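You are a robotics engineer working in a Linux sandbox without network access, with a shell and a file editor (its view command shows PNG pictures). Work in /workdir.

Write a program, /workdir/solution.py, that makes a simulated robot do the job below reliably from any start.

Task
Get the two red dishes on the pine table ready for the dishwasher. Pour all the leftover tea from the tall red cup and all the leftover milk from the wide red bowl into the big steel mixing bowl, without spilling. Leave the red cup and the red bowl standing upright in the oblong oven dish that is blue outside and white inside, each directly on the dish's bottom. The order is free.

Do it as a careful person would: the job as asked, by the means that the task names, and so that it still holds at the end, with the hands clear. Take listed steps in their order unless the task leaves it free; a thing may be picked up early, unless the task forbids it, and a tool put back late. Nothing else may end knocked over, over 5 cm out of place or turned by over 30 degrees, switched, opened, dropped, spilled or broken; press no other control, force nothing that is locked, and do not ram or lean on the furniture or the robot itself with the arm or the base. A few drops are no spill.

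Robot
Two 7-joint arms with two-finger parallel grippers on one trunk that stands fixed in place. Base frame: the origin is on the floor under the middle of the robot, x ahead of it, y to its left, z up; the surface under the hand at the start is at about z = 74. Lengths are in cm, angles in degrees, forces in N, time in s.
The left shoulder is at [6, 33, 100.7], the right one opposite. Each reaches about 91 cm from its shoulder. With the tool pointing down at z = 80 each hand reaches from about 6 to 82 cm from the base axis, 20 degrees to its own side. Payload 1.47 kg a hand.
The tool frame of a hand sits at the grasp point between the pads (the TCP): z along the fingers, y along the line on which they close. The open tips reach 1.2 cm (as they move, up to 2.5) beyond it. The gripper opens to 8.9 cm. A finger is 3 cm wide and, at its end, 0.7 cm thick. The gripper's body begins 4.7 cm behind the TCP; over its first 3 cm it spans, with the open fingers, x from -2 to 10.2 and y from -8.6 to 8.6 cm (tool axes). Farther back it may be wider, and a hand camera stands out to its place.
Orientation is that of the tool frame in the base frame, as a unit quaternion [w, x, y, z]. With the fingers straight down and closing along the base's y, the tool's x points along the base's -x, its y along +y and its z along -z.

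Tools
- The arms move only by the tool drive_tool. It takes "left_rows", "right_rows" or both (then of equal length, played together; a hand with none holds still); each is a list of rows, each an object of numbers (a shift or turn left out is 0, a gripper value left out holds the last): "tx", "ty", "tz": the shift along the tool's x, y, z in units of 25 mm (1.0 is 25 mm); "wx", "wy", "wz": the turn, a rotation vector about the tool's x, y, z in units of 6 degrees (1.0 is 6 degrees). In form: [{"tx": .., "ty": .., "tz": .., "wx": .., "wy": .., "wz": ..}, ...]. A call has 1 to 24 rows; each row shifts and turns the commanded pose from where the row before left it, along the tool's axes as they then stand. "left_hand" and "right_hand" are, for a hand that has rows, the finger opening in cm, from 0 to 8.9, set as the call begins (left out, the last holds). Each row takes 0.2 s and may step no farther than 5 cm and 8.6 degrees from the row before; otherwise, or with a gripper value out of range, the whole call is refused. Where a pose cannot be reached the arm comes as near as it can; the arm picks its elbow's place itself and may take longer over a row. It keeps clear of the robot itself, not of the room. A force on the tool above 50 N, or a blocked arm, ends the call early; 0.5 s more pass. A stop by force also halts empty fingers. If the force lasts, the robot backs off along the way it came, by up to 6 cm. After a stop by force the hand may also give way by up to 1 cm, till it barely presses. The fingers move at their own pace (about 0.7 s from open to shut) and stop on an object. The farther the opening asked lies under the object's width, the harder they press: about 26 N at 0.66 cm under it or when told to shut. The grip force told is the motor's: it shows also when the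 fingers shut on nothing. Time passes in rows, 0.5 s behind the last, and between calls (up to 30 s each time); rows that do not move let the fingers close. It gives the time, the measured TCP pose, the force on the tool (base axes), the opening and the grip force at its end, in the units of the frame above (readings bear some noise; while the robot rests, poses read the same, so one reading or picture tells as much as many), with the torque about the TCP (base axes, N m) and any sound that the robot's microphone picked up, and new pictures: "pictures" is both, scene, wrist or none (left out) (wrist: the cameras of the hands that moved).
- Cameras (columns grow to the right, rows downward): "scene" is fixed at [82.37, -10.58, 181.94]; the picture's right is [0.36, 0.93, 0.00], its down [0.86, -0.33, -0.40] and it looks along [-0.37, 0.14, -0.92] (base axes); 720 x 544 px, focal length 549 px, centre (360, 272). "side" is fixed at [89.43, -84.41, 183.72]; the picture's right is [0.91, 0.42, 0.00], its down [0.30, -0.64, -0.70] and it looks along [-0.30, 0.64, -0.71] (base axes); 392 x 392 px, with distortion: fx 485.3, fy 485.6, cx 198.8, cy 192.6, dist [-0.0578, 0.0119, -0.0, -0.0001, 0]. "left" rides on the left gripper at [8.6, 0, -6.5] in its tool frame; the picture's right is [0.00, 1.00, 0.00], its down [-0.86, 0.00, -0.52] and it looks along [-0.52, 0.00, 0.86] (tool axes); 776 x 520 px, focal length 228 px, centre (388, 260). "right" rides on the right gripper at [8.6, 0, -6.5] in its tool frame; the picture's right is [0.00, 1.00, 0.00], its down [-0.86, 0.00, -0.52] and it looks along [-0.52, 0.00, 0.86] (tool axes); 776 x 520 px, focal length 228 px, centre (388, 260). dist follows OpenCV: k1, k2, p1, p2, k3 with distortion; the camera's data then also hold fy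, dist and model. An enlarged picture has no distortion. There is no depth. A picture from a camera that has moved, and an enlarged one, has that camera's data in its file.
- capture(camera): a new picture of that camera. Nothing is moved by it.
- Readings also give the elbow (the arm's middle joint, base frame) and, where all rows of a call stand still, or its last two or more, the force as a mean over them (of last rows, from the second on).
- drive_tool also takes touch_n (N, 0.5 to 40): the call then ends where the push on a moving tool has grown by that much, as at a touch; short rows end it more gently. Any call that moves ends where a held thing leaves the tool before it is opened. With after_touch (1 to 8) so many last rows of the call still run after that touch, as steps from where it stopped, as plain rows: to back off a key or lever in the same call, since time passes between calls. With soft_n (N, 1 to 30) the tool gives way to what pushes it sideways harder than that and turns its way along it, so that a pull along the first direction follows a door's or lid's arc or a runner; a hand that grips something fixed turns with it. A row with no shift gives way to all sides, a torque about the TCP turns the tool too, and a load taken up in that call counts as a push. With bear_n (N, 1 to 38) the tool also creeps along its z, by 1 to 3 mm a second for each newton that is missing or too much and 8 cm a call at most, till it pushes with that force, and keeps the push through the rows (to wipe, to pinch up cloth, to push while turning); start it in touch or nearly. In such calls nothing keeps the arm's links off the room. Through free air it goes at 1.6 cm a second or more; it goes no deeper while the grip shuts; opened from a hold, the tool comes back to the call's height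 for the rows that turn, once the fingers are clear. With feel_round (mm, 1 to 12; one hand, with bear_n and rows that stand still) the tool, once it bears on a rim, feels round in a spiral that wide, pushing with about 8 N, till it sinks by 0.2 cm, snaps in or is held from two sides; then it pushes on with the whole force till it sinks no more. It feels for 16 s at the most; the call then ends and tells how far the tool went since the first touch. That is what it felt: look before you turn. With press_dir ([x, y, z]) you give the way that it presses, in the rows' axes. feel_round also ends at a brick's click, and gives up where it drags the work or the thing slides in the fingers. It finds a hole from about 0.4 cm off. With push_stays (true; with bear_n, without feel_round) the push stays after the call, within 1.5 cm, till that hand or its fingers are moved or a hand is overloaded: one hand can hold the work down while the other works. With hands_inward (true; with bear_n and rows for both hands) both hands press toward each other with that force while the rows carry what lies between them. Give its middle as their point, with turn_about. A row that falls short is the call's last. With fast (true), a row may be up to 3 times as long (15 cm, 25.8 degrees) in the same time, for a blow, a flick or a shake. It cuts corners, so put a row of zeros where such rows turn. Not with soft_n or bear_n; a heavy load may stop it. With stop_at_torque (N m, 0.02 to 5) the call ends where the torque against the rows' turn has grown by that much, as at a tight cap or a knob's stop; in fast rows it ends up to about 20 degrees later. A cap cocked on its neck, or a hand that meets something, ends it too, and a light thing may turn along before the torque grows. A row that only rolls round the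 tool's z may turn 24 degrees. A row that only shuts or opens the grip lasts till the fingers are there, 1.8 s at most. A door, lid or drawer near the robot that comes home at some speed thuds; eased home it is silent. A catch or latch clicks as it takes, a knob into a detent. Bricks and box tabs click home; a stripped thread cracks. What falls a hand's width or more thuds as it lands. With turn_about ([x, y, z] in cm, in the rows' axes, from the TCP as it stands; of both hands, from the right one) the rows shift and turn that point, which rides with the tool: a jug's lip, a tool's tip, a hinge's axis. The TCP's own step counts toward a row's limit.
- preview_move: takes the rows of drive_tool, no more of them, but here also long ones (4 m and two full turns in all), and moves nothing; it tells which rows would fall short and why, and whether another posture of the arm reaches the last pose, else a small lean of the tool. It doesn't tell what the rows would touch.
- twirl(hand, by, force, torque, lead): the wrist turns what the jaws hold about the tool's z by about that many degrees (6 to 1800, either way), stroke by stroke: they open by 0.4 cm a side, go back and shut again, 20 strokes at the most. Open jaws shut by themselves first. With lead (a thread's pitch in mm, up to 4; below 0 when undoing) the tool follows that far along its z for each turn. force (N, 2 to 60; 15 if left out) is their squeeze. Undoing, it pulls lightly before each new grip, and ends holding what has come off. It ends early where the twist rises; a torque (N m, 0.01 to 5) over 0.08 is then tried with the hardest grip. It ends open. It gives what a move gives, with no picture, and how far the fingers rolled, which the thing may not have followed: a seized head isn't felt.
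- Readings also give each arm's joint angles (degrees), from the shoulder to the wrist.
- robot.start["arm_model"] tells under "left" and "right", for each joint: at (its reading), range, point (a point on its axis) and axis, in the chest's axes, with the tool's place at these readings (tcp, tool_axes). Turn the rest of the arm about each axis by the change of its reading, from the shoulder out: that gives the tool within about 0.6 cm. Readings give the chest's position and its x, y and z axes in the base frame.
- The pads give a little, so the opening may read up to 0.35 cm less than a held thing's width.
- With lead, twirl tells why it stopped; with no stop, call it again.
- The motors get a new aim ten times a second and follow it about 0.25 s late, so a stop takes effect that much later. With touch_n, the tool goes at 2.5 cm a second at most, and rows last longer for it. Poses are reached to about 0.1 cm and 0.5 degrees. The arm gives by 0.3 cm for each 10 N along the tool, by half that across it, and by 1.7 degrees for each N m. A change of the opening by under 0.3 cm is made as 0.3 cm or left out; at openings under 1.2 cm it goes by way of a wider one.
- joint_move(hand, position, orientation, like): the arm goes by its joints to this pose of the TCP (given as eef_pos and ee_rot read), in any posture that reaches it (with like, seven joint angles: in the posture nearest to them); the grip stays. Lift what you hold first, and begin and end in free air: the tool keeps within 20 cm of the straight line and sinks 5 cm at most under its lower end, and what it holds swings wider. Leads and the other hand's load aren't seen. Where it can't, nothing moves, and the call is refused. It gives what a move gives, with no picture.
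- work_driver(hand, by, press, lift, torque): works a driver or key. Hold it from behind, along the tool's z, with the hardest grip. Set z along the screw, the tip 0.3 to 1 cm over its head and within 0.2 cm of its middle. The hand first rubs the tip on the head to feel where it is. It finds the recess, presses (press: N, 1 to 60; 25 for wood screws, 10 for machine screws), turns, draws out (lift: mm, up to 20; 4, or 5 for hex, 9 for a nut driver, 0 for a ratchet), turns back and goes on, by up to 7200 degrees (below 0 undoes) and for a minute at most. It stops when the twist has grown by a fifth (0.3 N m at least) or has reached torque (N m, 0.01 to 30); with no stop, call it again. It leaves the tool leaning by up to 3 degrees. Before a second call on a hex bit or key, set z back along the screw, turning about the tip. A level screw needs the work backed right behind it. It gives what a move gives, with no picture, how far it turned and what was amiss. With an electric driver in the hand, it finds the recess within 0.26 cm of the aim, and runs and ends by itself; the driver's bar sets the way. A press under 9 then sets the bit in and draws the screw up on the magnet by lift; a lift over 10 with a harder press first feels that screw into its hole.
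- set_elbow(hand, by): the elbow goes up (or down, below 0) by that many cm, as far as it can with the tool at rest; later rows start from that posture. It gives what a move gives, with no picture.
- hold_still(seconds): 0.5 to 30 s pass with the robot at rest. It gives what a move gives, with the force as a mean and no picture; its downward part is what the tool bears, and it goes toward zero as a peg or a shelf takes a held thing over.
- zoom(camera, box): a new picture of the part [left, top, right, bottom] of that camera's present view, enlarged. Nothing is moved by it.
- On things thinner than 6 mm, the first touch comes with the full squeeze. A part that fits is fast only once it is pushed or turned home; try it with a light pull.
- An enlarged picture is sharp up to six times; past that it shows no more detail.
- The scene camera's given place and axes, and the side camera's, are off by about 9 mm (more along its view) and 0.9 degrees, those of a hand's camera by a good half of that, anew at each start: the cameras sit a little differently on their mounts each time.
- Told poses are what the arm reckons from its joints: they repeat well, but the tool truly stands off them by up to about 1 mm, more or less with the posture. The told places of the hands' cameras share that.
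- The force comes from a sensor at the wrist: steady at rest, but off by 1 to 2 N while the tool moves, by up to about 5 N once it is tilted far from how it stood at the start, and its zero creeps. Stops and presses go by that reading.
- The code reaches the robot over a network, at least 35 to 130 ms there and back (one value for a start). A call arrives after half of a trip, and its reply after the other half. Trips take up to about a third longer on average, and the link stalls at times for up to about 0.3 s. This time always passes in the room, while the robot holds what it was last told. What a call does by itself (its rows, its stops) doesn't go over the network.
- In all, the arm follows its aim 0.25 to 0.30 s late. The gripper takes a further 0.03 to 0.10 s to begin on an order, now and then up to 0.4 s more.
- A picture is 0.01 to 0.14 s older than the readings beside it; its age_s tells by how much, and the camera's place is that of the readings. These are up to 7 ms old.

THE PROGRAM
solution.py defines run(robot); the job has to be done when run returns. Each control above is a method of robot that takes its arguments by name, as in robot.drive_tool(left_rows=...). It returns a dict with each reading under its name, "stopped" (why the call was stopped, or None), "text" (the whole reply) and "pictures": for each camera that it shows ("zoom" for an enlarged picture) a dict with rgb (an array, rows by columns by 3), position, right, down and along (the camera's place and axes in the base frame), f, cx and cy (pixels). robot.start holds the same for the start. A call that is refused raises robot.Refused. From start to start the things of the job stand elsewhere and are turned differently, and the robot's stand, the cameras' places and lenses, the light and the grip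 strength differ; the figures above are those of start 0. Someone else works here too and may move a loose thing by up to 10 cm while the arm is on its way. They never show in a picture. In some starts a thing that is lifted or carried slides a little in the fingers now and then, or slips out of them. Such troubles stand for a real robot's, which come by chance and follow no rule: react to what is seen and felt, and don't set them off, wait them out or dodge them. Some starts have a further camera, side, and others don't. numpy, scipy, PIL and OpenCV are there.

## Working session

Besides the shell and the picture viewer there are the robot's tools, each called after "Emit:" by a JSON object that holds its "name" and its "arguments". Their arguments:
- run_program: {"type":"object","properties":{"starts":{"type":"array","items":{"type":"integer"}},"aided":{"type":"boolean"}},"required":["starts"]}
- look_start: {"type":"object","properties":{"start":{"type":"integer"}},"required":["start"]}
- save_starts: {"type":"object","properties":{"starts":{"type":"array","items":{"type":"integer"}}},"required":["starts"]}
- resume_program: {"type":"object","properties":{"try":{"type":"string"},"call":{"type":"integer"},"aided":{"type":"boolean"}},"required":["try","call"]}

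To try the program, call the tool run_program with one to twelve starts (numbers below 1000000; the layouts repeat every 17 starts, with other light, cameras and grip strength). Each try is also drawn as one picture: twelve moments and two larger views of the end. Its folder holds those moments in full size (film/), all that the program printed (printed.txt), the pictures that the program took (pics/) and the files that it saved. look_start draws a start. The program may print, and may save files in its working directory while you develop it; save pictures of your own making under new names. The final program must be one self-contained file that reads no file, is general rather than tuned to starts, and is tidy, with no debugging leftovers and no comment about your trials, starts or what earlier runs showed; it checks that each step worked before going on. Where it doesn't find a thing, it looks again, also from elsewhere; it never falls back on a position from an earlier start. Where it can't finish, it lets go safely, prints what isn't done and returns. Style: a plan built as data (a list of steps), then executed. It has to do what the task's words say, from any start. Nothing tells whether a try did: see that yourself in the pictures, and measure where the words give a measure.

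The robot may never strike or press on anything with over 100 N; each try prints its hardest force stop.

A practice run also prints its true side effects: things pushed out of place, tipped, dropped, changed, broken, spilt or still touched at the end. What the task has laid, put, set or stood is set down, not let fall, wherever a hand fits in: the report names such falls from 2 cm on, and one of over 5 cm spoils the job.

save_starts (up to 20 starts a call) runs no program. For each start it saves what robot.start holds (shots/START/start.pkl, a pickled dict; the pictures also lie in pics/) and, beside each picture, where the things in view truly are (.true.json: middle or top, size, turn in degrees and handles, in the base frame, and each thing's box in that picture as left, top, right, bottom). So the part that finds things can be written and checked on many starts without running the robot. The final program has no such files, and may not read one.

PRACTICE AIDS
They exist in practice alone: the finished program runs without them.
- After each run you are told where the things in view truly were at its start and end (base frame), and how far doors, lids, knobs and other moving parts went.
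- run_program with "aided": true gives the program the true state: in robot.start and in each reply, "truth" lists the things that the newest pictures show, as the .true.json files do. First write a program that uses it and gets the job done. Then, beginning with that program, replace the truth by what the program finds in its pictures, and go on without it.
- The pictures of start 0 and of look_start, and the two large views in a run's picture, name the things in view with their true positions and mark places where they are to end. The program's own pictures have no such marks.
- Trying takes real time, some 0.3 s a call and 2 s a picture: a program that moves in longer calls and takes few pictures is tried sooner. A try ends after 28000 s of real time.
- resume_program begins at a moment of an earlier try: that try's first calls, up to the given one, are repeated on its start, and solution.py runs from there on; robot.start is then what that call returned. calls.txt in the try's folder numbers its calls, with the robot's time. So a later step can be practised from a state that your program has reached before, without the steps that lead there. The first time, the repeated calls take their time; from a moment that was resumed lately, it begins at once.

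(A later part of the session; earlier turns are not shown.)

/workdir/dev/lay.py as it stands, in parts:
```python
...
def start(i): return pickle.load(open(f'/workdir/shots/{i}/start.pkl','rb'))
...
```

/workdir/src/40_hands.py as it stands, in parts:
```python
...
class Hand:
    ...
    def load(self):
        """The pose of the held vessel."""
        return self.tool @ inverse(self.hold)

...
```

```bash
cd /workdir && cat src/20_planning.py
```

```text
# ---------------------------------------------------------------- the arms and their room

OPEN = 8.9
PLATE_FRONT, POLE = 17.0, (-9.0, 0.0, 3.0)


def hand_balls(opening):
    """Balls (x, y, z, radius) in the tool frame that enclose the hand; the fingers come first."""
    half = opening / 2
    paired = [(0, half + 0.4, 0.6, 1.7), (0, half + 1.0, -2.6, 1.8), (0, 4.2 + half / 2, -6.3, 2.2),
              (0, 2.6, -7.3, 2.7), (0, 2.4, -10.8, 3.6)]
    single = [(8.6, 0, -6.8, 2.6), (5.5, 0, -11, 2.0), (-5.5, 0, -11.5, 3.3), (0, 0, -15, 4.4)]
    return np.array([(x, side * y, z, r) for x, y, z, r in paired for side in (1, -1)] + single)


def column_distance(points, x, y, radius, top):
    side = np.hypot(points[..., 0] - x, points[..., 1] - y) - radius
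    above = points[..., 2] - top
    return np.hypot(np.maximum(side, 0), np.maximum(above, 0)) + np.minimum(np.maximum(side, above), 0)


def oblong_distance(points, half, corner):
    """The signed distance, seen from above, to an oblong with round corners."""
    out = np.abs(points[..., :2]) - np.subtract(half, corner)
    return length(np.maximum(out, 0)) + np.minimum(out.max(-1), 0) - corner


def dish_distance(points, dish):
    local = (points - dish[:3, 3]) @ dish[:3, :3]
    outside = np.minimum(oblong_distance(local, DISH.rim, DISH.corner), oblong_distance(local, DISH.handle, 1.0))
    inside = -oblong_distance(local, np.add(DISH.bottom, 1.0), 2.0)
    return np.hypot(np.maximum(np.maximum(outside, inside), 0), np.maximum(local[..., 2] - DISH.height, 0))


def room(points, world, without):
    """How far points are from the things on the table, but for the one left out."""
    gaps = [column_distance(points, x, y, r, TABLE + CLUTTER_HEIGHT) for x, y, r in world.clutter]
    for thing, at in world.poses.items():
        if thing is DISH:
            gaps.append(dish_distance(points, at))
        elif thing is not without:
            gaps.append(column_distance(points, *at[:2, 3], thing.radius, at[2, 3] + thing.height))
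    return np.min(gaps, 0) if gaps else np.full(points.shape[:-1], np.inf)


def penalty(margin, wanted, needed):
    """Nothing at the wanted margin, 1 at the needed one, and endless below it."""
    return np.where(margin < needed, np.inf, np.square(np.maximum(wanted - margin, 0) / (wanted - needed)))


class Arm:
    """The kinematics of one arm, for many postures at a time."""

    def __init__(self, start, name):
        model = start["arm_model"][name]
        chest = pose(start["chest position"], np.array(start["chest axes"]).T)
        frames = [pose(point, Rotation.align_vectors([axis], [Z])[0].as_matrix())
                  for point, axis in zip(model["point"], model["axis"])]
        frames.append(pose(model["tcp"], Rotation.from_matrix(np.array(model["tool_axes"]).T).as_matrix()))
        self.name = name
        self.side = np.sign(frames[0][1, 3])
        self.links = [chest @ frames[0]] + [inverse(a) @ b for a, b in pairwise(frames)]
        self.zero = np.array(model["at"])
        self.low, self.high = np.array(model["range"]).T
        self.shoulder = self.links[0][:3, 3]
        self.first_sense = self.links[0][2, 2]

    def frames(self, joints):
        """The frames of the seven joints and of the tool."""
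        angle = np.radians(joints - self.zero)
        spin = np.tile(np.eye(4), angle.shape + (1, 1))
        spin[..., 0, 0] = spin[..., 1, 1] = np.cos(angle)
        spin[..., 1, 0] = np.sin(angle)
        spin[..., 0, 1] = -spin[..., 1, 0]
        out, frame = [], self.links[0]
        for i in range(7):
            out.append(frame @ spin[..., i, :, :])
            frame = out[-1] @ self.links[i + 1]
        return np.stack(out + [frame], -3)

    def toward(self, joints, goal, damping=2e-4):
        """One step toward the goal by the least motion of the joints, as the arm itself takes it."""
        frames = self.frames(joints)
        tool, axes = frames[:, 7], frames[:, :7, :3, 2]
        swing = np.cross(axes, tool[:, None, :3, 3] - frames[:, :7, :3, 3]) / 100
        jacobian = np.concatenate([swing, axes], -1)
        error = np.c_[(goal - tool)[:, :3, 3] / 100, np.radians(rotation_vector(goal @ inverse(tool)))]
        square = np.swapaxes(jacobian, 1, 2) @ jacobian + damping * np.eye(6)
        step = np.degrees(jacobian @ np.linalg.solve(square, error[..., None]))[..., 0]
        return joints + step * np.minimum(1, 30 / (np.abs(step).max(1, keepdims=True) + 1e-9))

    def postures(self, goals):
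        """Elbow-up postures for the goals, from several first guesses, with each one's goal number."""
        guesses = np.array([(a, 0, -a, 110, b, c, 0) for a, b, c in
                            ((0, 0, 50), (0, 0, -50), (0, 90, 50), (0, -90, 50), (0, 90, -50), (0, -90, -50))], float)
        index = np.repeat(np.arange(len(goals)), len(guesses))
        joints = np.tile(guesses, (len(goals), 1))
        wrists = carry(goals, np.array([[0, 0, -22.0]]))[index, 0]
        joints[:, 0] += self.first_sense * bearing(wrists - self.shoulder)
        facing = inverse(self.frames(joints)[:, 7]) @ goals[index]
        joints[:, 6] += np.sign(self.links[7][2, 2]) * bearing(facing[:, :3, 0])
        for damping in np.geomspace(3e-2, 2e-4, 16):
            joints = self.toward(joints, goals[index], damping)
        return (joints + 180 - (self.low + self.high) / 2) % 360 - 180 + (self.low + self.high) / 2, index

    def follow(self, joints, paths):
        """The postures in which the arm follows each of these paths."""
        out = []
        for k in range(paths.shape[1]):
            joints = self.toward(self.toward(joints, paths[:, k]), paths[:, k])
            out.append(joints)
        return np.stack(out, 1)

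    def balls(self, frames, opening):
        """Centres and radii of balls that enclose the hand and the arm from the elbow on."""
        hand = hand_balls(opening)
        elbow, wrist = frames[..., 3, :3, :], frames[..., 5, :3, :]
        links = [(carry(frames[..., 7, :, :], np.array([[0, 0, z]]))[..., 0, :], 4.6) for z in (-20.0, -25.0)]
        links += [(joint[..., 3] + side * joint[..., 2], 5.0) for joint in (wrist, elbow) for side in (-5, 5)]
        links += [(wrist[..., 3] + share * (elbow - wrist)[..., 3], 7.0) for share in (0.25, 0.6)]
        centres = np.concatenate([carry(frames[..., 7, :, :], hand[:, :3]), np.stack([c for c, _ in links], -2)], -2)
        return centres, np.r_[hand[:, 3], [r for _, r in links]]

    def cost(self, postures, paths, world, opening, target=None, load=None):
        """How tight and awkward it is to pass through these postures; endless if it can't be done.

        The hand may touch the target. The load is points that ride in the tool frame.
        """
        frames = self.frames(postures)
        distance, angle = apart(frames[:, :, 7], paths)
        centres, radii = self.balls(frames, opening)
        hand = len(hand_balls(opening))
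        free = np.minimum(room(centres, world, target), centres[..., 2] - TABLE) - radii
        near = centres[..., :hand + 4, :]
        own = [column_distance(near, self.shoulder[0], side * self.shoulder[1], 7.0, self.shoulder[2] + 8)
               for side in (1, -1)] + [column_distance(near, *POLE, np.inf)]
        total = (3 * penalty(free[..., :hand].min((1, 2)), 2.0, 0.2)
                 + 3 * penalty(free[..., hand:].min((1, 2)), 5.0, 1.0)
                 + 3 * penalty((np.min(own, 0) - radii[:hand + 4]).min((1, 2)), 7.0, 1.5)
                 + 3 * penalty(np.minimum(postures - self.low, self.high - postures).min((1, 2)), 30, 5)
                 + 3 * penalty(-length(frames[:, :, 5, :3, 3] - self.shoulder).max(1), -58.0, -63.8)
                 + 2 * penalty(length(frames[:, :, 5, :3, 3] - self.shoulder).min(1), 27.0, 17.0)
                 + 2 * penalty(frames[:, :, 3, 2, 3].min(1) - self.shoulder[2], 18.0, -4.0)
                 + 2 * penalty((self.side * frames[:, :, 3, 1, 3]).min(1), 14.0, 2.0)
                 + penalty(-(distance + angle / 3).max(1), -0.3, -1.2)
                 + length(np.diff(postures, axis=1)).sum(1) / 150)
        if load is not None:
            points = carry(paths, load[:, None])
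            total += 3 * penalty(room(points, world, target).min((1, 2)), 1.5, 0.2)
        return total

    def try_paths(self, joints, paths, world, opening, target=None, load=None):
        """The costs of following the paths from these postures, and the postures on the way."""
        postures = self.follow(joints, paths)
        return self.cost(postures, paths, world, opening, target, load), postures


# ---------------------------------------------------------------- ways to hold, pour and set down

@dataclass(frozen=True)
class Handling:
    """How a vessel is handled; grips are (tool pose in the vessel's frame, cost) pairs."""
    grips: tuple
    approach: tuple  # the way back from the grip, in the vessel's frame
    opening: float
    width: tuple     # the least and greatest finger gap of a good hold
    lips: tuple      # bearings on the rim over which it may be poured
    tilt: float
    spot: float      # how far from the dish's middle it is stood


HANDLING = {
    CUP: Handling(
        grips=tuple((aim((-back, 0, CUP.height - depth), 0, pitch), cost)
                    for pitch, back, depth, cost in ((22, 0.6, 4.6, 0), (35, 0.4, 2.9, 1.5), (50, 0.1, 2.3, 3.0))),
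        approach=(-6.5, 0, 3.5), opening=OPEN, width=(6.0, 7.5), lips=(55, 75), tilt=115, spot=7.3),
    BOWL: Handling(
        grips=tuple((aim((-5.45, 0, 7.6), 0, 61, roll), 0) for roll in (90, -90)),
        approach=(-2.9, 0, 5.2), opening=4.0, width=(0.05, 1.2), lips=(45, 65, 85), tilt=105, spot=6.4),
}
TILT_STEP = 10


@dataclass
class Options:
    """Alternatives side by side: the hold, the tool's path, the postures before and after, the cost."""
    hold: np.ndarray
    path: np.ndarray
    before: np.ndarray
    after: np.ndarray
    cost: np.ndarray
    origin: np.ndarray  # which of the options of the step before each one goes on from

    def __getitem__(self, index):
        return Options(*(value[index] for value in vars(self).values()))

    def __len__(self):
        return len(self.cost)

    def best(self, count, each=None):
        """The cheapest that can be done, with at most so many from each origin."""
        order = np.argsort(self.cost)[:np.isfinite(self.cost).sum()]
        if each:
            rank = np.array([(self.origin[order[:i]] == self.origin[k]).sum() for i, k in enumerate(order)], int)
            order = order[rank < each]
        return self[order[:count]]

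    def times(self, *choices):
        """Each option once for every combination of the choices, and the choices beside them."""
        table = np.array(list(product(range(len(self)), *choices)), float).reshape(-1, len(choices) + 1)
        out = self[table[:, 0].astype(int)]
        out.origin = table[:, 0].astype(int)
        return out, *table[:, 1:].T


def load_of(vessel, holds):
    return carry(inverse(holds), vessel.rings(12)[::3].reshape(-1, 3))


def upright(at):
    """The nearest pose with a vertical z axis."""
    return pose(at[..., :3, 3]) @ turn(Z, bearing(at[..., :3, 0]))


def approach_stops(vessel, at, hold):
    """The tool high over the vessel, just before it, and at its grip."""
    near = at @ pose(HANDLING[vessel].approach) @ hold
    return at_height(near, HOVER), near, at @ hold


def plan_picks(arm, vessel, world):
    how, foot = HANDLING[vessel], world.poses[vessel][:3, 3]
    styles, offsets = np.array(list(product(range(len(how.grips)), range(-105, 106, 15)))).T
    holds = np.array([how.grips[style][0] for style in styles])
    at = pose(foot) @ turn(Z, bearing(foot - arm.shoulder) + offsets)
    high, near, grip = approach_stops(vessel, at, holds)
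    joints, index = arm.postures(high)
    path = route([high, high, near, grip, at_height(at, TRAVEL) @ holds])[index]
    cost, postures = arm.try_paths(joints, path, world, how.opening, vessel)
    cost += np.array([how.grips[style][1] for style in styles[index]]) + np.square(joints[:, 2] / 90)
    return Options(holds[index], path, joints, postures[:, -1], cost, index)


def pour_poses(vessel, holds, steel, lips, headings, shifts, tilts):
    """Tool poses that tip the vessel over a lip which hangs low over the steel bowl.

    The tool keeps its heading, so the arm mostly rolls its wrist.
    """
    tipped = turn_by(direction(lips + 90)[:, None] * tilts[:, None])
    tipped = turn(Z, headings[:, None] - bearing((tipped @ holds[:, None])[..., :3, 2])) @ tipped
    lip = vessel.radius * direction(lips) + vessel.height * Z
    tools = tipped @ pose(-lip)[:, None] @ holds[:, None]
    flow = (tipped[..., :3, :3] @ (direction(lips) + Z)[:, None, :, None])[..., 0]
    tools[..., :3, 3] += shifts[:, None] - 1.5 * direction(bearing(flow))
    hand = hand_balls(HANDLING[vessel].width[1])
    load = load_of(vessel, holds)
    points = np.concatenate([carry(tools, hand[:, :3]), carry(tools, load[:, None])], -2)
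    reach = np.r_[hand[:, 3], np.zeros(load.shape[1])] + 2.0
    beyond = np.maximum(length(points[..., :2]) - STEEL.radius - reach, 0)
    tools[..., 2, 3] += (STEEL.height + reach - points[..., 2] - 0.7 * beyond).max(-1)
    tools[..., :3, 3] += steel[:3, 3]
    return tools


def plan_pours(arm, vessel, world, lifted):
    """Ways on from the lifted vessel: to the steel bowl, and over its lip till it is empty."""
    how, steel = HANDLING[vessel], world.poses[STEEL]
    out, lips, offsets, shorts = lifted.times(np.outer((1, -1), how.lips).ravel(), range(-40, 41, 20), (0, 3.5))
    outward = bearing(steel[:3, 3] - arm.shoulder)
    tilts = np.linspace(0, how.tilt, how.tilt // TILT_STEP + 1)
    tipping = pour_poses(vessel, out.hold, steel, lips, outward + offsets, -shorts[:, None] * direction(outward), tilts)
    over = at_height(tipping[:, 0] @ inverse(out.hold), TRAVEL) @ out.hold
    path = np.concatenate([route([out.path[:, -1], over], 7, 15), tipping], 1)
    cost, postures = arm.try_paths(out.after, path, world, how.width[1], vessel, load_of(vessel, out.hold))
    lip_height = (tipping @ inverse(out.hold)[:, None])[:, len(tilts) * 2 // 3:, 2, 3].mean(1)
    cost += out.cost + shorts / 3 + (lip_height - TRAVEL) / 8
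    return Options(out.hold, np.concatenate([over[:, None], tipping], 1), out.after,
                   postures[:, -len(tilts) - 1], cost, out.origin)


def plan_places(arm, vessel, world, lifted, free_end=None):
    """Ways on from the lifted vessel: to a spot in the dish, down, and away with open fingers.

    Their paths are the tool over the spot and at it. The end toward free_end is best left free.
    """
    how, dish = HANDLING[vessel], world.poses[DISH]
    out, ends, sides, offsets = lifted.times((1, -1), (-2.5, 0, 2.5), range(-100, 101, 20))
    feet = carry(dish, np.c_[ends * how.spot, sides, np.full(len(out), DISH.floor)])
    at = pose(feet) @ turn(Z, bearing(feet - arm.shoulder) + offsets)
    over = at_height(at, TRAVEL) @ out.hold
    high, near, grip = approach_stops(vessel, at, out.hold)
    there, postures = arm.try_paths(out.after, route([out.path[:, 0], over, grip], 7, 15), world,
                                    how.width[1], vessel, load_of(vessel, out.hold))
    back, postures = arm.try_paths(postures[:, -1], route([grip, grip, near, high]), world, how.opening, vessel)
    cost = out.cost + there + back / 2 + np.abs(sides) / 10
    for other in HANDLING:
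        if other is not vessel and other in world.poses:
            gap = length((feet - world.poses[other][:3, 3])[:, :2]) - vessel.radius - other.radius
            cost += 2 * penalty(gap, 4.0, 1.0)
    if free_end is not None:
        cost += 2 * (length(feet - free_end) < length(2 * dish[:3, 3] - feet - free_end))
    return Options(out.hold, np.stack([over, grip], 1), out.after, postures[:, -1], cost, out.origin)


def plan_job(arm, vessel, world, full, free_end):
    """Picks from which the rest of the vessel's job can be done, with the cost of all of it."""
    picks = plan_picks(arm, vessel, world).best(24, each=2)
    if not len(picks):
        return picks
    lifted = picks[:]
    lifted.path = picks.path[:, -1:]
    roots = np.arange(len(picks))
    if full:
        lifted = plan_pours(arm, vessel, world, lifted).best(24, each=2)
        roots = lifted.origin
        if not len(lifted):
            return picks[:0]
    places = plan_places(arm, vessel, world, lifted, free_end).best(8, each=1)
    out = picks[roots[places.origin]]
    out.cost = places.cost
    return out
```

```bash
cd /workdir && cat src/40_hands.py dev/aided_job.py dev/lay.py dev/prof.py dev/mont.py dev/slides.py dev/p1.py dev/e4.py
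```

```text
# ---------------------------------------------------------------- driving

class Trouble(Exception):
    """A step didn't work out."""


class Slipped(Trouble):
    """The vessel is no longer between the fingers."""


class Body:
    """The robot, with its newest readings."""

    def __init__(self, robot):
        self.robot, self.readings = robot, dict(robot.start)

    def call(self, control, **arguments):
        try:
            reply = getattr(self.robot, control)(**arguments)
        except self.robot.Refused as refusal:
            raise Trouble(f"{control} was refused: {refusal}") from None
        self.readings.update(reply)
        return reply

    def picture(self, camera):
        return self.call("capture", camera=camera)["pictures"][camera]


def rows_along(start, path):
    path = np.concatenate([start[None], path])
    steps = inverse(path[:-1]) @ path[1:]
    numbers = np.c_[steps[:, :3, 3] / 2.5, rotation_vector(steps) / 6]
    return [dict(zip(("tx", "ty", "tz", "wx", "wy", "wz"), row)) for row in numbers.tolist()]


class Hand:
    """One arm and its gripper."""
    ROWS = 24

    def __init__(self, body, name):
        self.body, self.name = body, name
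        self.arm = Arm(body.robot.start, name)
        self.held = self.hold = None
        self.parked = False

    def reading(self, key):
        return np.array(self.body.readings[f"{self.name}_{key}"], float)

    @property
    def tool(self):
        return pose(self.reading("eef_pos"), Rotation.from_quat(np.roll(self.reading("ee_rot"), -1)).as_matrix())

    @property
    def gap(self):
        return float(self.reading("finger_gap"))

    @property
    def load(self):
        """The pose of the held vessel."""
        return self.tool @ inverse(self.hold)

    def now(self):
        """The present state, as an option to plan on from."""
        joints = self.reading("joint angles")[None]
        return Options(self.hold[None], self.tool[None, None], joints, joints, np.zeros(1), np.zeros(1, int))

    def holds(self, vessel):
        least, most = HANDLING[vessel].width
        return least <= self.gap <= most

    def drive(self, path, **extras):
        """Play the path, a row to each pose. Tells why it was stopped, if it was."""
        self.parked = False
        for k in range(0, len(path), self.ROWS):
            part = path[k:k + self.ROWS]
            stopped = self.body.call("drive_tool", **{f"{self.name}_rows": rows_along(self.tool, part)}, **extras)["stopped"]
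            if self.held and not self.holds(self.held):
                raise Slipped(f"the {self.held.name} has left the {self.name} hand")
            if stopped:
                return stopped
            distance, angle = apart(self.tool, part[-1])
            if distance > 1.0 or angle > 4.0:
                return f"short by {distance:.1f} cm and {angle:.0f} degrees"
        return None

    def move(self, *stops, step=3.5, swing=7.5, eased=True):
        stopped = self.drive(route([self.tool, *stops], step, swing, eased))
        if stopped:
            raise Trouble(f"the {self.name} hand was stopped: {stopped}")

    def reaches(self, stops):
        reply = self.body.call("preview_move", **{f"{self.name}_rows": rows_along(self.tool, stops)})
        return "fall short" not in reply["text"]

    def swing_to(self, goal, like):
        """Go to a pose in free air by the joints, with empty fingers."""
        self.parked = False
        reply = self.body.call("joint_move", hand=self.name, position=goal[:3, 3].tolist(), like=list(map(float, like)),
                               orientation=np.roll(Rotation.from_matrix(goal[:3, :3]).as_quat(), 1).tolist())
        if reply["stopped"] or apart(self.tool, goal)[0] > 1.5:
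            raise Trouble(f"the {self.name} hand didn't get there: {reply['stopped']}")

    def set_fingers(self, opening):
        self.drive(np.repeat(self.tool[None], 2, 0), **{f"{self.name}_hand": opening})

    def rise(self):
        if self.tool[2, 3] < HOVER - 1:
            self.move(at_height(self.tool, HOVER))

    def park(self):
        """Go out to the side, clear of the other arm and of the cameras' view of the table."""
        if not self.parked:
            self.rise()
            out = 55 * self.arm.side
            place = self.arm.shoulder + 30 * direction(out) + 13 * Z
            self.swing_to(aim(place, out, 90), (self.arm.first_sense * out, -30, 0, 125, 0, 85, 0))
            self.parked = True


NAMES={CUP:'red cup',BOWL:'red bowl',STEEL:'steel mixing bowl',DISH:'oven dish'}
def run(robot):
    np.set_printoptions(suppress=True,linewidth=200,precision=2)
    body=Body(robot); hands=[Hand(body,h) for h in ('left','right')]; w=World()
    orig=body.call
    def call(c,**k):
        r=orig(c,**k)
        for h in hands:
            if c=='drive_tool' and h.name+'_rows' in k or c=='hold_still' and h.held:
                th={t['name']:t for t in r['truth']}; s=''
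                if h.held and NAMES[h.held] in th:
                    t=th[NAMES[h.held]]; s=f"inhand {carry(inverse(h.load),np.array([t['centre']]))[0]} tilt {t['tilt']} vs {lean(h.load):.0f} "+str({k:v for k,v in t.items() if k not in('name','centre','size','yaw','tilt','foot_top_z','box')})
                print(r['time_s'],h.name[0],h.tool[:3,3],'F',h.reading('wrist_force'),'gap',h.gap,h.reading('grasp_force'),s,(r['stopped'] or '')[:110],r.get('sound',''))
        if 'sound' in r.get('text','') or 'heard' in r.get('text',''): print('SOUND',[k for k in r if k not in robot.start],r['text'][-200:])
        return r
    body.call=call
    meta=[]
    def look(cam='scene'):
        if cam not in robot.start['pictures']: return
        body.picture(cam); import pickle; meta.append(dict(cam=cam,truth=body.readings['truth'],t=body.readings['time_s'],hands={h.name:(h.tool,h.held and h.held.name,h.hold,h.gap,h.reading('joint angles')) for h in hands})); pickle.dump((meta,{k:v for k,v in robot.start.items() if k!='pictures'}),open('meta.pkl','wb')); th={t['name']:t for t in body.readings['truth']}
        for k,n in NAMES.items():
            if n in th and not any(h.held is k for h in hands):
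                t=th[n]; P=pose([*t['centre'][:2],t['foot_top_z'][0]])@turn(Z,t['yaw'] if k is DISH else 0)
                if k in w.poses and apart(P,w.poses[k])[0]>.5: print('MOVED',n,w.poses[k][:3,3],P[:3,3],t['tilt'])
                w.poses[k]=P
    for h in hands: h.park()
    look()
    for v in (BOWL,CUP):
      how=HANDLING[v]; fe=hands[1].arm.shoulder if v is BOWL else None; full=True
      for attempt in range(3):
       try:
        o,h=min(((plan_job(h.arm,v,w,full,fe),h) for h in hands),key=lambda a:a[0].cost[0] if len(a[0]) else np.inf)
        print('PICK',v.name,h.name,o.cost[:3],o.before[0])
        for g in hands:
            if g is not h: g.park()
        h.rise(); h.swing_to(o.path[0,0],o.before[0]); print(h.reading('joint angles'))
        h.set_fingers(how.opening); look(h.name)
        R=upright(o.path[0,-1]@inverse(o.hold[0]))[:3,:3]
        high,near,grip=approach_stops(v,pose(w.poses[v][:3,3],R),o.hold[0])
        h.move(high,near); look(h.name)
        high,near,grip=approach_stops(v,pose(w.poses[v][:3,3],R),o.hold[0])
        h.move(near,grip,step=2); look(h.name)
        h.set_fingers(0); h.hold=o.hold[0]; h.held=v; del w.poses[v]
        h.move(at_height(h.load,TRAVEL)@h.hold,step=2.5); body.call('hold_still',seconds=1); look(h.name)
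        if full:
            for k in range(3):
                po=plan_pours(h.arm,v,w,h.now()).best(6); pl=plan_places(h.arm,v,w,po,fe).best(1); po=po[pl.origin]
                print('POUR',po.cost,h.reaches(po.path[0]),'lowest z',(po.path[0]@inverse(h.hold))[:,2,3])
                old=w.poses[STEEL]; h.move(po.path[0,0],step=3); look()
                if apart(old,w.poses[STEEL])[0]<1: break
            body.call('hold_still',seconds=1)
            h.move(*po.path[0,1:8],step=2,swing=4,eased=False); look(h.name)
            h.move(*po.path[0,8:],step=2,swing=3,eased=False)
            body.call('hold_still',seconds=2); look(h.name)
            h.move(*po.path[0,-2::-1],step=3,swing=7,eased=False); body.call('hold_still',seconds=1); look(h.name); full=False
        for k in range(3):
            pl=plan_places(h.arm,v,w,h.now(),fe).best(1); print('PLACE',pl.cost,h.reaches(pl.path[0]))
            old=w.poses[DISH]; h.move(pl.path[0,0]); look(); look(h.name)
            if apart(old,w.poses[DISH])[0]<1: break
        grip=pl.path[0,1]; h.move(pose((0,0,1.4))@grip)
        print('touch',h.drive(route([h.tool,pose((0,0,-.9))@grip],.1),touch_n=3)); print(h.load[:3,3])
        at=upright(h.load); h.held=None; h.set_fingers(how.opening)
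        high,near,grip=approach_stops(v,at,h.hold); h.move(near,high,step=2.5); look(h.name); break
       except Slipped as e:
        print('SLIP',e,body.readings['text']); h.held=None; look(h.name); look(); print(body.readings['truth']); h.set_fingers(how.opening); h.rise()
    for h in hands: h.park()
    look()
import pickle,json,glob,numpy as np
def code(*names):
    ns={'__name__':'sol'}
    import types,sys
    m=types.ModuleType('sol'); sys.modules['sol']=m
    exec(compile(''.join(open(f).read() for f in sorted(glob.glob('/workdir/src/*.py')) if not names or any(n in f for n in names)),'sol','exec'),m.__dict__); return m
def truth(i):
    th={}
    for f in glob.glob(f'/workdir/shots/{i}/pics/*.true.json'):
        for t in json.load(open(f))['things']: th[t['name']]=t
    return th
def start(i): return pickle.load(open(f'/workdir/shots/{i}/start.pkl','rb'))
def world(S,i):
    th=truth(i); w=S.World()
    for k,n in ((S.CUP,'red cup'),(S.BOWL,'red bowl'),(S.STEEL,'steel mixing bowl'),(S.DISH,'oven dish')):
        t=th[n]; w.poses[k]=S.pose([*t['centre'][:2],74])@S.turn(S.Z,t['yaw'] if k is S.DISH else 0)
    return w
import numpy as np, json, cv2
from PIL import Image
def load(p):
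    c={k:(np.array(v) if isinstance(v,list) else v) for k,v in json.load(open(p+'.json')).items()}; c['rgb']=np.array(Image.open(p+'.png').convert('RGB')); return c
def proj(c,P):
    d=P-c['position']; z=d@c['along']; return np.stack([c['cx']+c['f']*(d@c['right'])/z,c['cy']+c['f']*(d@c['down'])/z],-1)
if __name__=='__main__':
  from scipy.ndimage import binary_fill_holes
  for p,ctr,H in [('runs/002_start0/pics/015_left',(71.9,20.6),8.9),('runs/002_start0/pics/000_left',(71.9,20.6),8.9),('runs/002_start0/pics/008_right',(61.9,-27.2),14.6),('runs/002_start0/pics/010_zoom',(61.9,-27.2),14.6),('runs/002_start0/pics/000_left',(61.9,-27.2),14.6)]:
    c=load(p); a=cv2.GaussianBlur(c['rgb'].astype(np.float32),(0,0),0.7)
    m=binary_fill_holes((a[...,1]<0.42*a[...,0])&(a[...,0]>25))
    t=np.linspace(0,2*np.pi,90); out=[]
    for z in np.arange(0,H+.1,0.5 if H<10 else 1):
        best=0
        for dx in np.arange(-1,1.1,.2):
          for dy in np.arange(-1,1.1,.1):
            r=best
            while r<8:
                u=proj(c,np.c_[ctr[0]+dx+(r+.05)*np.cos(t),ctr[1]+dy+(r+.05)*np.sin(t),0*t+74+z]).round().astype(int)
                if m[u[:,1].clip(0,m.shape[0]-1),u[:,0].clip(0,m.shape[1]-1)].mean()<0.98: break
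                r+=.05
            best=r
        out.append((z,round(best,2)))
    print(p,' '.join(f'{z}:{r}' for z,r in out))
import sys,glob
from PIL import Image, ImageDraw
d=sys.argv[1]; pat=sys.argv[2].split(','); cols=int(sys.argv[3]) if len(sys.argv)>3 else 4; W=int(sys.argv[4]) if len(sys.argv)>4 else 480
fs=sorted(f for f in glob.glob(d+'/pics/*.png') if any(p in f.split('/')[-1] for p in pat) and '/000_' not in f)
H=W*520//776
im=Image.new('RGB',(W*cols,H*((len(fs)+cols-1)//cols)))
for k,f in enumerate(fs):
    a=Image.open(f).convert('RGB'); a.thumbnail((W,H)); ImageDraw.Draw(a).text((3,3),f.split('/')[-1],fill=(255,255,0)); im.paste(a,(W*(k%cols),H*(k//cols)))
im.save('pics/v.png')
import sys,re,numpy as np
for f in sys.argv[1:]:
    prev=None; out=[]
    for l in open(f+'/printed.txt'):
        if l.startswith('PICK'): prev=np.array([0.2,0,4.6,2]) if 'bowl' in l else np.array([0,0,7.3,0]); out.append('\n   '+l[5:20])
        if l.startswith(('MOVED','SLIP','SOUND','Traceback')): out.append('\n   !!'+l[:150].strip())
        m=re.match(r'([\d.]+) .*? ([\d.]+) *\] F .*gap ([\d.]+).*inhand \[(.*?)\] tilt (\d+) vs (\d+)',l)
        if m:
            v=np.r_[np.array(m[4].split(),float),abs(int(m[5])-int(m[6]))]
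            if np.linalg.norm(v[:3]-prev[:3])>.3: out.append(f' [t{m[1]} z{float(m[2]):.0f} gap{m[3]} {v[:3]} {m[5]}v{m[6]}]'); prev=v
    print(f,''.join(out))
import sys,time; sys.path.insert(0,'dev')
from lay import *
np.set_printoptions(suppress=True,linewidth=200,precision=1)
S=code('10_','20_')
for i in map(int,sys.argv[1:]):
    st=start(i); w=world(S,i); arms=[S.Arm(st,h) for h in ('left','right')]
    for v in (S.BOWL,S.CUP):
        res=[]
        for a in arms:
            t=time.time(); o=S.plan_job(a,v,w,True,arms[1].shoulder if v is S.BOWL else None); dt=time.time()-t
            if len(o):
                p=o[:1]; g=p.path[0,-1]; l=p[:]; l.path=p.path[:,-1:]; l.cost=l.cost*0
                po=S.plan_pours(a,v,w,l).best(4); pl=S.plan_places(a,v,w,po,arms[1].shoulder if v is S.BOWL else None).best(1)
                po=po[pl.origin]
                print(i,v.name,a.name,'%.1fs'%dt,o.cost[:3],'head %.0f pitch %.0f'%(S.bearing(g[:3,2]),S.lean(g)-90),p.before[0].round(),'pour %.1f'%po.cost[0],po.after[0].round(),'place %.1f'%(pl.cost[0]-po.cost[0]),pl.after[0].round())
                res.append((o.cost[0],pl.path[0,-1]@S.inverse(pl.hold[0])))
            else: print(i,v.name,a.name,'%.1fs'%dt,'none')
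        if res: w.poses[v]=min(res,key=lambda r:r[0])[1]
def run(robot):
    np.set_printoptions(suppress=True,linewidth=200,precision=2)
    body=Body(robot); w,x,y,z=robot.start['right_ee_rot']; T=pose(robot.start['right_eef_pos'],Rotation.from_quat([x,y,z,w]).as_matrix())
    d=direction(bearing(T[:3,2])); cur=T
    for k in range(1,9):
        G=pose(d*.2*k)@T; r=robot.drive_tool(right_rows=rows_along(cur,G[None])); cur=G
        t=[t for t in r['truth'] if t['name']=='red cup'][0]; print(k*.2,t['centre'],t['tilt'],end=' | ')
```

Emit:
{"name": "resume_program", "arguments": {"try": "runs/005_start4", "call": 43, "aided": true}}

```text
start 4: the program ran to its end; ended at 94 s after 8 calls; force stops 0; side effects: red cup is still touched; picture: runs/008_start4/film.png
truly, at the start (base frame, cm): red cup middle [55.3, -42.8, 81.3], turned -134.0 degrees; steel mixing bowl middle [70.0, -19.7, 80.2], turned 180.0 degrees; oven dish middle [36.9, 1.1, 77.0], turned -76.0 degrees; red bowl middle [63.5, 3.1, 78.5], turned 102.0 degrees
truly, at the end (base frame, cm): red cup middle [55.7, -42.1, 81.5], turned -133.0 degrees; steel mixing bowl middle [70.0, -19.7, 80.2], turned 180.0 degrees; oven dish middle [36.9, 1.1, 77.0], turned -76.0 degrees; red bowl middle [38.0, 7.9, 79.1], turned 107.0 degrees
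0.2 [55.3, -42.8, 81.3] 0 | 0.4 [55.3, -42.7, 81.3] 1 | 0.6000000000000001 [55.4, -42.6, 81.4] 1 | 0.8 [55.4, -42.5, 81.4] 2 | 1.0 [55.5, -42.5, 81.4] 3 | 1.2000000000000002 [55.6, -42.4, 81.5] 4 | 1.4000000000000001 [55.7, -42.2, 81.5] 4 | 1.6 [55.7, -42.1, 81.5] 5 |
```

```bash
cd /workdir && cat runs/005_start1/printed.txt | cut -c1-220; cat dev/col.py dev/fing.py summ.py
```

```text
PICK red bowl right [3.18 3.18 3.19] [ 45.94  23.61   0.01  91.51  -0.    35.87 -90.  ]
[ 44.2  23.7   2.1  91.4  -1.1  35.8 -89.5]
19.2 r [ 54.31  16.88 100.  ] F [0.  0.2 0.1] gap 4.0 0.0   
21.3 r [54.27 16.87 86.8 ] F [0.1 0.3 0. ] gap 4.0 0.1   
23.3 r [56.34 19.   81.66] F [0.2 0.1 0. ] gap 4.0 0.1   
24.8 r [56.34 18.98 81.54] F [0.1 0.  0.1] gap 0.59 27.7   
27.6 r [56.27 19.07 98.62] F [ 0.   0.3 -1.2] gap 0.59 26.9 inhand [ 0.18 -0.05  4.79] tilt 3 vs 0 {}  
29.2 r [56.27 19.06 98.65] F [ 0.   0.3 -1.1] gap 0.59 27.4 inhand [ 0.19 -0.04  4.86] tilt 3 vs 0 {}  
POUR [2.16] True lowest z [91.   88.5  88.97 89.43 89.85 90.23 90.55 90.81 92.02 93.84 95.48 96.89]
32.9 r [61.13 -2.33 98.7 ] F [ 0.1  0.3 -1.1] gap 0.59 27.1 inhand [ 0.23 -0.04  4.79] tilt 3 vs 0 {}  
34.5 r [61.13 -2.31 98.68] F [ 0.1  0.4 -1. ] gap 0.59 27.4 inhand [ 0.22 -0.06  4.81] tilt 3 vs 0 {}  
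40.0 r [70.74  4.44 97.42] F [ 0.1  0.2 -0.7] gap 0.59 28.0 inhand [0.21 0.04 4.7 ] tilt 40 vs 42 {}  
42.0 r [71.67  2.7  96.3 ] F [ 0.1  0.3 -0.6] gap 0.59 27.2 inhand [0.24 0.07 4.7 ] tilt 61 vs 63 {}  
46.0 r [68.6  -1.85 97.25] F [ 0.2  0.2 -0.6] gap 0.59 27.1 inhand [0.29 0.09 4.66] tilt 103 vs 105 {}  
48.5 r [68.63 -1.85 97.19] F [ 0.3  0.2 -0.5] gap 0.59 27.5 inhand [0.28 0.05 4.69] tilt 102 vs 105 {}  
54.2 r [62.04 -0.55 96.47] F [ 0.3  0.2 -0.8] gap 0.55 27.6 inhand [0.37 0.23 4.49] tilt 6 vs 5 {}  
55.6 r [61.16 -2.29 98.65] F [ 0.2  0.2 -0.3] gap 0.55 26.9 inhand [0.38 0.16 4.51] tilt 3 vs 0 {}  
57.2 r [61.14 -2.3  98.57] F [ 0.2  0.3 -0.8] gap 0.55 27.2 inhand [0.4  0.16 4.49] tilt 3 vs 0 {}  
PLACE [0.55] True
61.5 r [32.23 21.94 98.48] F [ 0.   0.2 -0.6] gap 0.55 27.3 inhand [0.42 0.17 4.54] tilt 3 vs 0 {}  
63.9 r [32.31 21.97 83.59] F [ 0.   0.1 -0.4] gap 0.53 26.8 inhand [0.39 0.12 4.41] tilt 4 vs 0 {}  
67.5 r [32.36 22.03 82.4 ] F [0.2 0.4 0.5] gap 0.53 26.4 inhand [0.4  0.19 4.39] tilt 4 vs 0 {} stopped in row 15 (right hand): the force on the tool changed by as much as was asked; the commanded pose now  
touch stopped in row 15 (right hand): the force on the tool changed by as much as was asked; the commanded pose now lies on the row's line, as far along as the tool got
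[34.7  26.96 74.81]
69.0 r [32.26 22.   82.39] F [0.  0.1 0. ] gap 4.0 0.0   
72.0 r [ 31.18  19.42 100.02] F [0.1 0.3 0. ] gap 4.0 0.0   
PICK red cup right [4.27 4.35 4.36] [ -27.71    3.65   -2.79  123.73   43.24  107.27 -144.22]
[ -25.4    3.5   -5.4  123.9   43.4  107.3 -144.5]
82.5 r [ 38.67 -31.79 100.04] F [-0.1  0.1  0. ] gap 8.89 0.0   
84.7 r [ 38.7  -31.77  87.42] F [-0.1  0.   0.3] gap 8.89 0.1   
86.8 r [ 37.1  -25.45  84.03] F [-0.1 -0.1  0.3] gap 8.89 0.0   
88.9 r [ 37.1  -25.48  84.05] F [-0.7 -0.1  0.1] gap 6.93 28.0   
91.7 r [ 37.06 -25.54 101.  ] F [-0.2  0.3 -1.4] gap 7.0 28.1 inhand [0.04 0.2  3.8 ] tilt 2 vs 0 {}  
93.3 r [ 37.06 -25.53 100.98] F [-0.2  0.2 -1.4] gap 7.0 27.8 inhand [0.02 0.19 3.82] tilt 2 vs 0 {}  
POUR [2.05] True lowest z [91.   88.5  88.99 89.47 89.91 90.3  90.64 90.9  91.2  93.51 95.77 97.87 99.73]
98.5 r [ 66.9   -5.01 101.1 ] F [-0.2  0.3 -1.4] gap 7.0 28.1 inhand [0.07 0.22 3.8 ] tilt 2 vs 0 {}  
100.2 r [ 66.89  -5.04 101.07] F [-0.1  0.3 -1.5] gap 7.0 28.2 inhand [0.1  0.22 3.83] tilt 2 vs 0 {}  
105.0 r [66.11 -1.05 95.65] F [-0.1  0.  -1.5] gap 7.0 27.5 inhand [0.02 0.25 3.83] tilt 64 vs 63 {}  
109.7 r [69.06 -2.66 95.66] F [-0.2  0.2 -0.6] gap 7.04 28.1 inhand [ 0.29 -0.01  3.89] tilt 114 vs 115 {}  
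112.4 r [69.08 -2.68 95.66] F [-0.2  0.3 -0.6] gap 7.04 28.0 inhand [ 0.3  -0.    3.86] tilt 114 vs 115 {}  
117.8 r [ 66.87  -4.91 100.95] F [-0.2  0.2 -0.9] gap 7.04 27.9 inhand [ 0.32 -0.06  3.95] tilt 2 vs 0 {}  
119.4 r [ 66.84  -4.88 100.95] F [ 0.   0.1 -0.5] gap 7.04 27.8 inhand [ 0.26 -0.01  3.95] tilt 2 vs 0 {}  
MOVED steel mixing bowl [71.9 -5.6 74. ] [ 81.4 -10.9  74. ] 0
PLACE [0.81] True
123.5 r [ 36.4   12.54 100.98] F [-0.3  0.  -0.4] gap 7.04 27.7 inhand [0.27 0.03 3.92] tilt 2 vs 0 {}  
125.8 r [36.31 12.89 86.98] F [-3.9  0.1 21.9] gap 6.95 28.0 inhand [0.03 0.05 4.91] tilt 0 vs 1 {}  
Traceback (most recent call last):
  File "solution.py", line 661, in run
    grip=pl.path[0,1]; h.move(pose((0,0,1.4))@grip)
                       ~~~~~~^^^^^^^^^^^^^^^^^^^^^^
  File "solution.py", line 571, in move
    raise Trouble(f"the {self.name} hand was stopped: {stopped}")
<run_path>.Trouble: the right hand was stopped: short by 1.1 cm and 1 degrees
import sys; sys.path.insert(0,'dev')
from lay import *; from prof import proj
import cv2
np.set_printoptions(suppress=True,linewidth=200,precision=2)
S=code('10_')
rows={}
for i in range(37):
    st=start(i); w=world(S,i)
    if i>=17 and i<22: print(i,list(st['pictures']),st['pictures']['scene']['position'],st['pictures']['scene']['rgb'].shape,st['pictures']['left']['f'],st['pictures']['left']['rgb'].shape,[p[:2,3] for p in w.poses.values()], 'dist' in st['pictures']['scene'])
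    for cam in ('scene','left','right'):
        c=st['pictures'][cam]; a=cv2.GaussianBlur(c['rgb'].astype(np.float32),(0,0),1)+2
        if 'dist' in c: print('dist',i,cam)
        def samp(P):
            u=proj(c,P).astype(int); ok=(u>=0).all(1)&(u[:,0]<a.shape[1])&(u[:,1]<a.shape[0]); v=a[u[ok,1],u[ok,0]]
            return np.c_[np.log(v[:,0]/v[:,1]),np.log(v[:,2]/v[:,1]),v[:,0]]
        g=np.array([(x,y,74) for x in range(28,80,2) for y in range(-45,30,2)],float); wood=samp(g); wood=wood[(wood[:,0]>.2)&(wood[:,1]<-.3)]
        wh=samp(S.carry(w.poses[S.DISH],np.array([(x,y,.6) for x in range(-8,8) for y in range(-5,5)],float)))
        cup=samp(S.carry(w.poses[S.CUP],np.array([(0,0,z) for z in np.arange(1,14,.5)])))
        bowl=samp(S.carry(w.poses[S.BOWL],S.BOWL.rings(40)[-1]*[.8,.8,1]))
        bl=samp(S.carry(w.poses[S.DISH],np.array([(s*16.3,y,5.8) for s in (1,-1) for y in range(-3,4)])))
        rows.setdefault(cam,[]).append(np.r_[np.median(wood,0),np.percentile(wood[:,0],90)-np.median(wood[:,0]),np.median(wh,0),np.median(cup,0),np.median(bowl,0),np.median(bl,0)])
for cam,r in rows.items():
    r=np.array(r); print(cam,'wood(3) spread white(3) cup(3) bowl(3) blue(3)'); print(np.nanpercentile(r,[0,10,50,90,100],axis=0))
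    print('wood-white',np.nanpercentile(r[:,:2]-r[:,4:6],[0,10,50,90,100],axis=0).T)
import sys; sys.path.insert(0,'dev')
from lay import *
import cv2
from PIL import Image
ims=[]
for i in range(37):
    st=start(i)
    for cam in ('left','right'):
        a=st['pictures'][cam]['rgb'].astype(np.float32)
        ims.append(np.log(cv2.GaussianBlur(a.max(2),(0,0),.7)+8))
ims=np.array(ims)
# align each finger by translation + scale to a running template
def crop(a,s): return a[270:450,200:340] if s==0 else a[270:450,776-340:776-200][:,::-1]
cr=np.array([crop(a,s) for a in ims for s in (0,1)])
ref=np.minimum(cr[0],4.4); 
for it in range(4):
    al=[];sh=[]
    g=lambda a:np.hypot(cv2.Sobel(a,cv2.CV_32F,1,0),cv2.Sobel(a,cv2.CV_32F,0,1))
    for c in cr:
        r=cv2.matchTemplate(np.minimum(c,4.3).astype(np.float32),ref[22:-40,25:-22].astype(np.float32),cv2.TM_CCOEFF_NORMED); _,m,_,(x,y)=cv2.minMaxLoc(r)
        d=(x-25,y-22); sh.append(d); al.append(cv2.warpAffine(np.ascontiguousarray(c),np.float32([[1,0,-d[0]],[0,1,-d[1]]]),c.shape[::-1],borderMode=cv2.BORDER_REPLICATE))
    sh=np.array(sh); m=sh.mean(0); print(m,sh.std(0),np.abs(sh).max(0))
    full=cv2.warpAffine(np.median(al,0).astype(np.float32),np.float32([[1,0,m[0]],[0,1,m[1]]]),c.shape[::-1],borderMode=cv2.BORDER_REPLICATE); ref=np.minimum(full,4.3)
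v=np.clip((full-3.2)/1.6,0,1)*255; v=cv2.cvtColor(cv2.resize(v,None,fx=5,fy=5,interpolation=cv2.INTER_CUBIC).clip(0,255).astype(np.uint8),cv2.COLOR_GRAY2RGB)
for k in range(0,180,10):
    v[k*5,::5]=(0,255,0); cv2.putText(v,str(270+k),(0,k*5),0,.4,(255,255,0))
    if k<140: v[::5,k*5]=(0,255,0); cv2.putText(v,str(200+k),(k*5,10),0,.4,(255,255,0))
Image.fromarray(v).save('pics/v.png')
import pickle,json,sys,glob
import numpy as np
from PIL import Image, ImageDraw
ids=[int(a) for a in sys.argv[1:]]
for i in ids:
    s=pickle.load(open(f'shots/{i}/start.pkl','rb'))
    th={}
    for f in glob.glob(f'shots/{i}/pics/*.true.json'):
        for t in json.load(open(f))['things']: th[t['name']]=t
    p=s['pictures']['scene']
    print(i,list(s['pictures']),'scene',p['position'],p['f'],p['rgb'].shape,'L',s['left_eef_pos'],'R',s['right_eef_pos'],'chest',s['chest position'], s['arm_model']['left']['point'][0], s['pictures']['left']['f'])
    for n in sorted(th):
        t=th[n]; print('    ',n,t['centre'],t['size'],t['yaw'],t['foot_top_z'])
```

```bash
cd /workdir && python dev/mont.py runs/005_start6 left,right,scene 5 380 && python -c "
import pickle
m,s=pickle.load(open('runs/005_start6/meta.pkl','rb'))
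print(len(m),[ (a['cam'],a['t']) for a in m]); print(m[0]['truth'][0]); print(s.keys())
s=pickle.load(open('shots/0/start.pkl','rb'))
for k,p in s['pictures'].items(): print(k,{a:b for a,b in p.items() if a!='rgb'})
"
```

```text
24 [('scene', 7.3), ('right', 24.3), ('right', 26.5), ('right', 28.5), ('right', 34.7), ('scene', 39.4), ('right', 48.9), ('right', 55.6), ('right', 64.1), ('scene', 68.3), ('right', 68.3), ('right', 76.4), ('right', 88.2), ('right', 90.4), ('right', 92.6), ('right', 98.7), ('scene', 102.7), ('right', 109.2), ('right', 116.7), ('right', 123.8), ('scene', 128.0), ('right', 128.0), ('right', 138.7), ('scene', 142.5)]
{'name': 'red cup', 'centre': [58.7, -26.8, 81.3], 'size': [7.2, 7.1, 14.6], 'yaw': -173.0, 'tilt': 0, 'foot_top_z': [74.0, 88.6]}
dict_keys(['stopped', 'text', 'time_s', 'left_eef_pos', 'left_ee_rot', 'left_wrist_force', 'left_torque', 'left_finger_gap', 'left_grasp_force', 'left_joint angles', 'left_elbow', 'right_eef_pos', 'right_ee_rot', 'right_wrist_force', 'right_torque', 'right_finger_gap', 'right_grasp_force', 'right_joint angles', 'right_elbow', 'chest position', 'chest axes', 'truth', 'arm_model'])
scene {'position': array([ 82.37, -10.58, 181.94]), 'right': array([0.3646, 0.9312, 0.    ]), 'down': array([ 0.8554, -0.3349, -0.3952]), 'along': array([-0.368 ,  0.1441, -0.9186]), 'f': 548.7, 'cx': 360.0, 'cy': 272.0, 'age_s': 0.05}
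right {'position': array([ 26.81, -16.82, 124.22]), 'right': array([-3.e-04,  1.e+00,  3.e-04]), 'down': array([8.56e-01, 1.00e-04, 5.17e-01]), 'along': array([ 5.17e-01,  4.00e-04, -8.56e-01]), 'f': 227.7, 'cx': 388.0, 'cy': 260.0, 'age_s': 0.031}
left {'position': array([ 27.42,  15.25, 117.05]), 'right': array([-6.e-04,  1.e+00, -4.e-04]), 'down': array([8.567e-01, 7.000e-04, 5.158e-01]), 'along': array([ 5.158e-01, -1.000e-04, -8.567e-01]), 'f': 227.7, 'cx': 388.0, 'cy': 260.0, 'age_s': 0.048}
side {'position': array([ 89.43, -84.41, 183.72]), 'right': array([0.9073, 0.4205, 0.    ]), 'down': array([ 0.2984, -0.6438, -0.7046]), 'along': array([-0.2963,  0.6393, -0.7096]), 'f': 485.3, 'cx': 198.8, 'cy': 192.6, 'fy': 485.6, 'dist': array([-0.0578,  0.0119, -0.    , -0.0001,  0.    ]), 'model': 'radial', 'age_s': 0.047}
```

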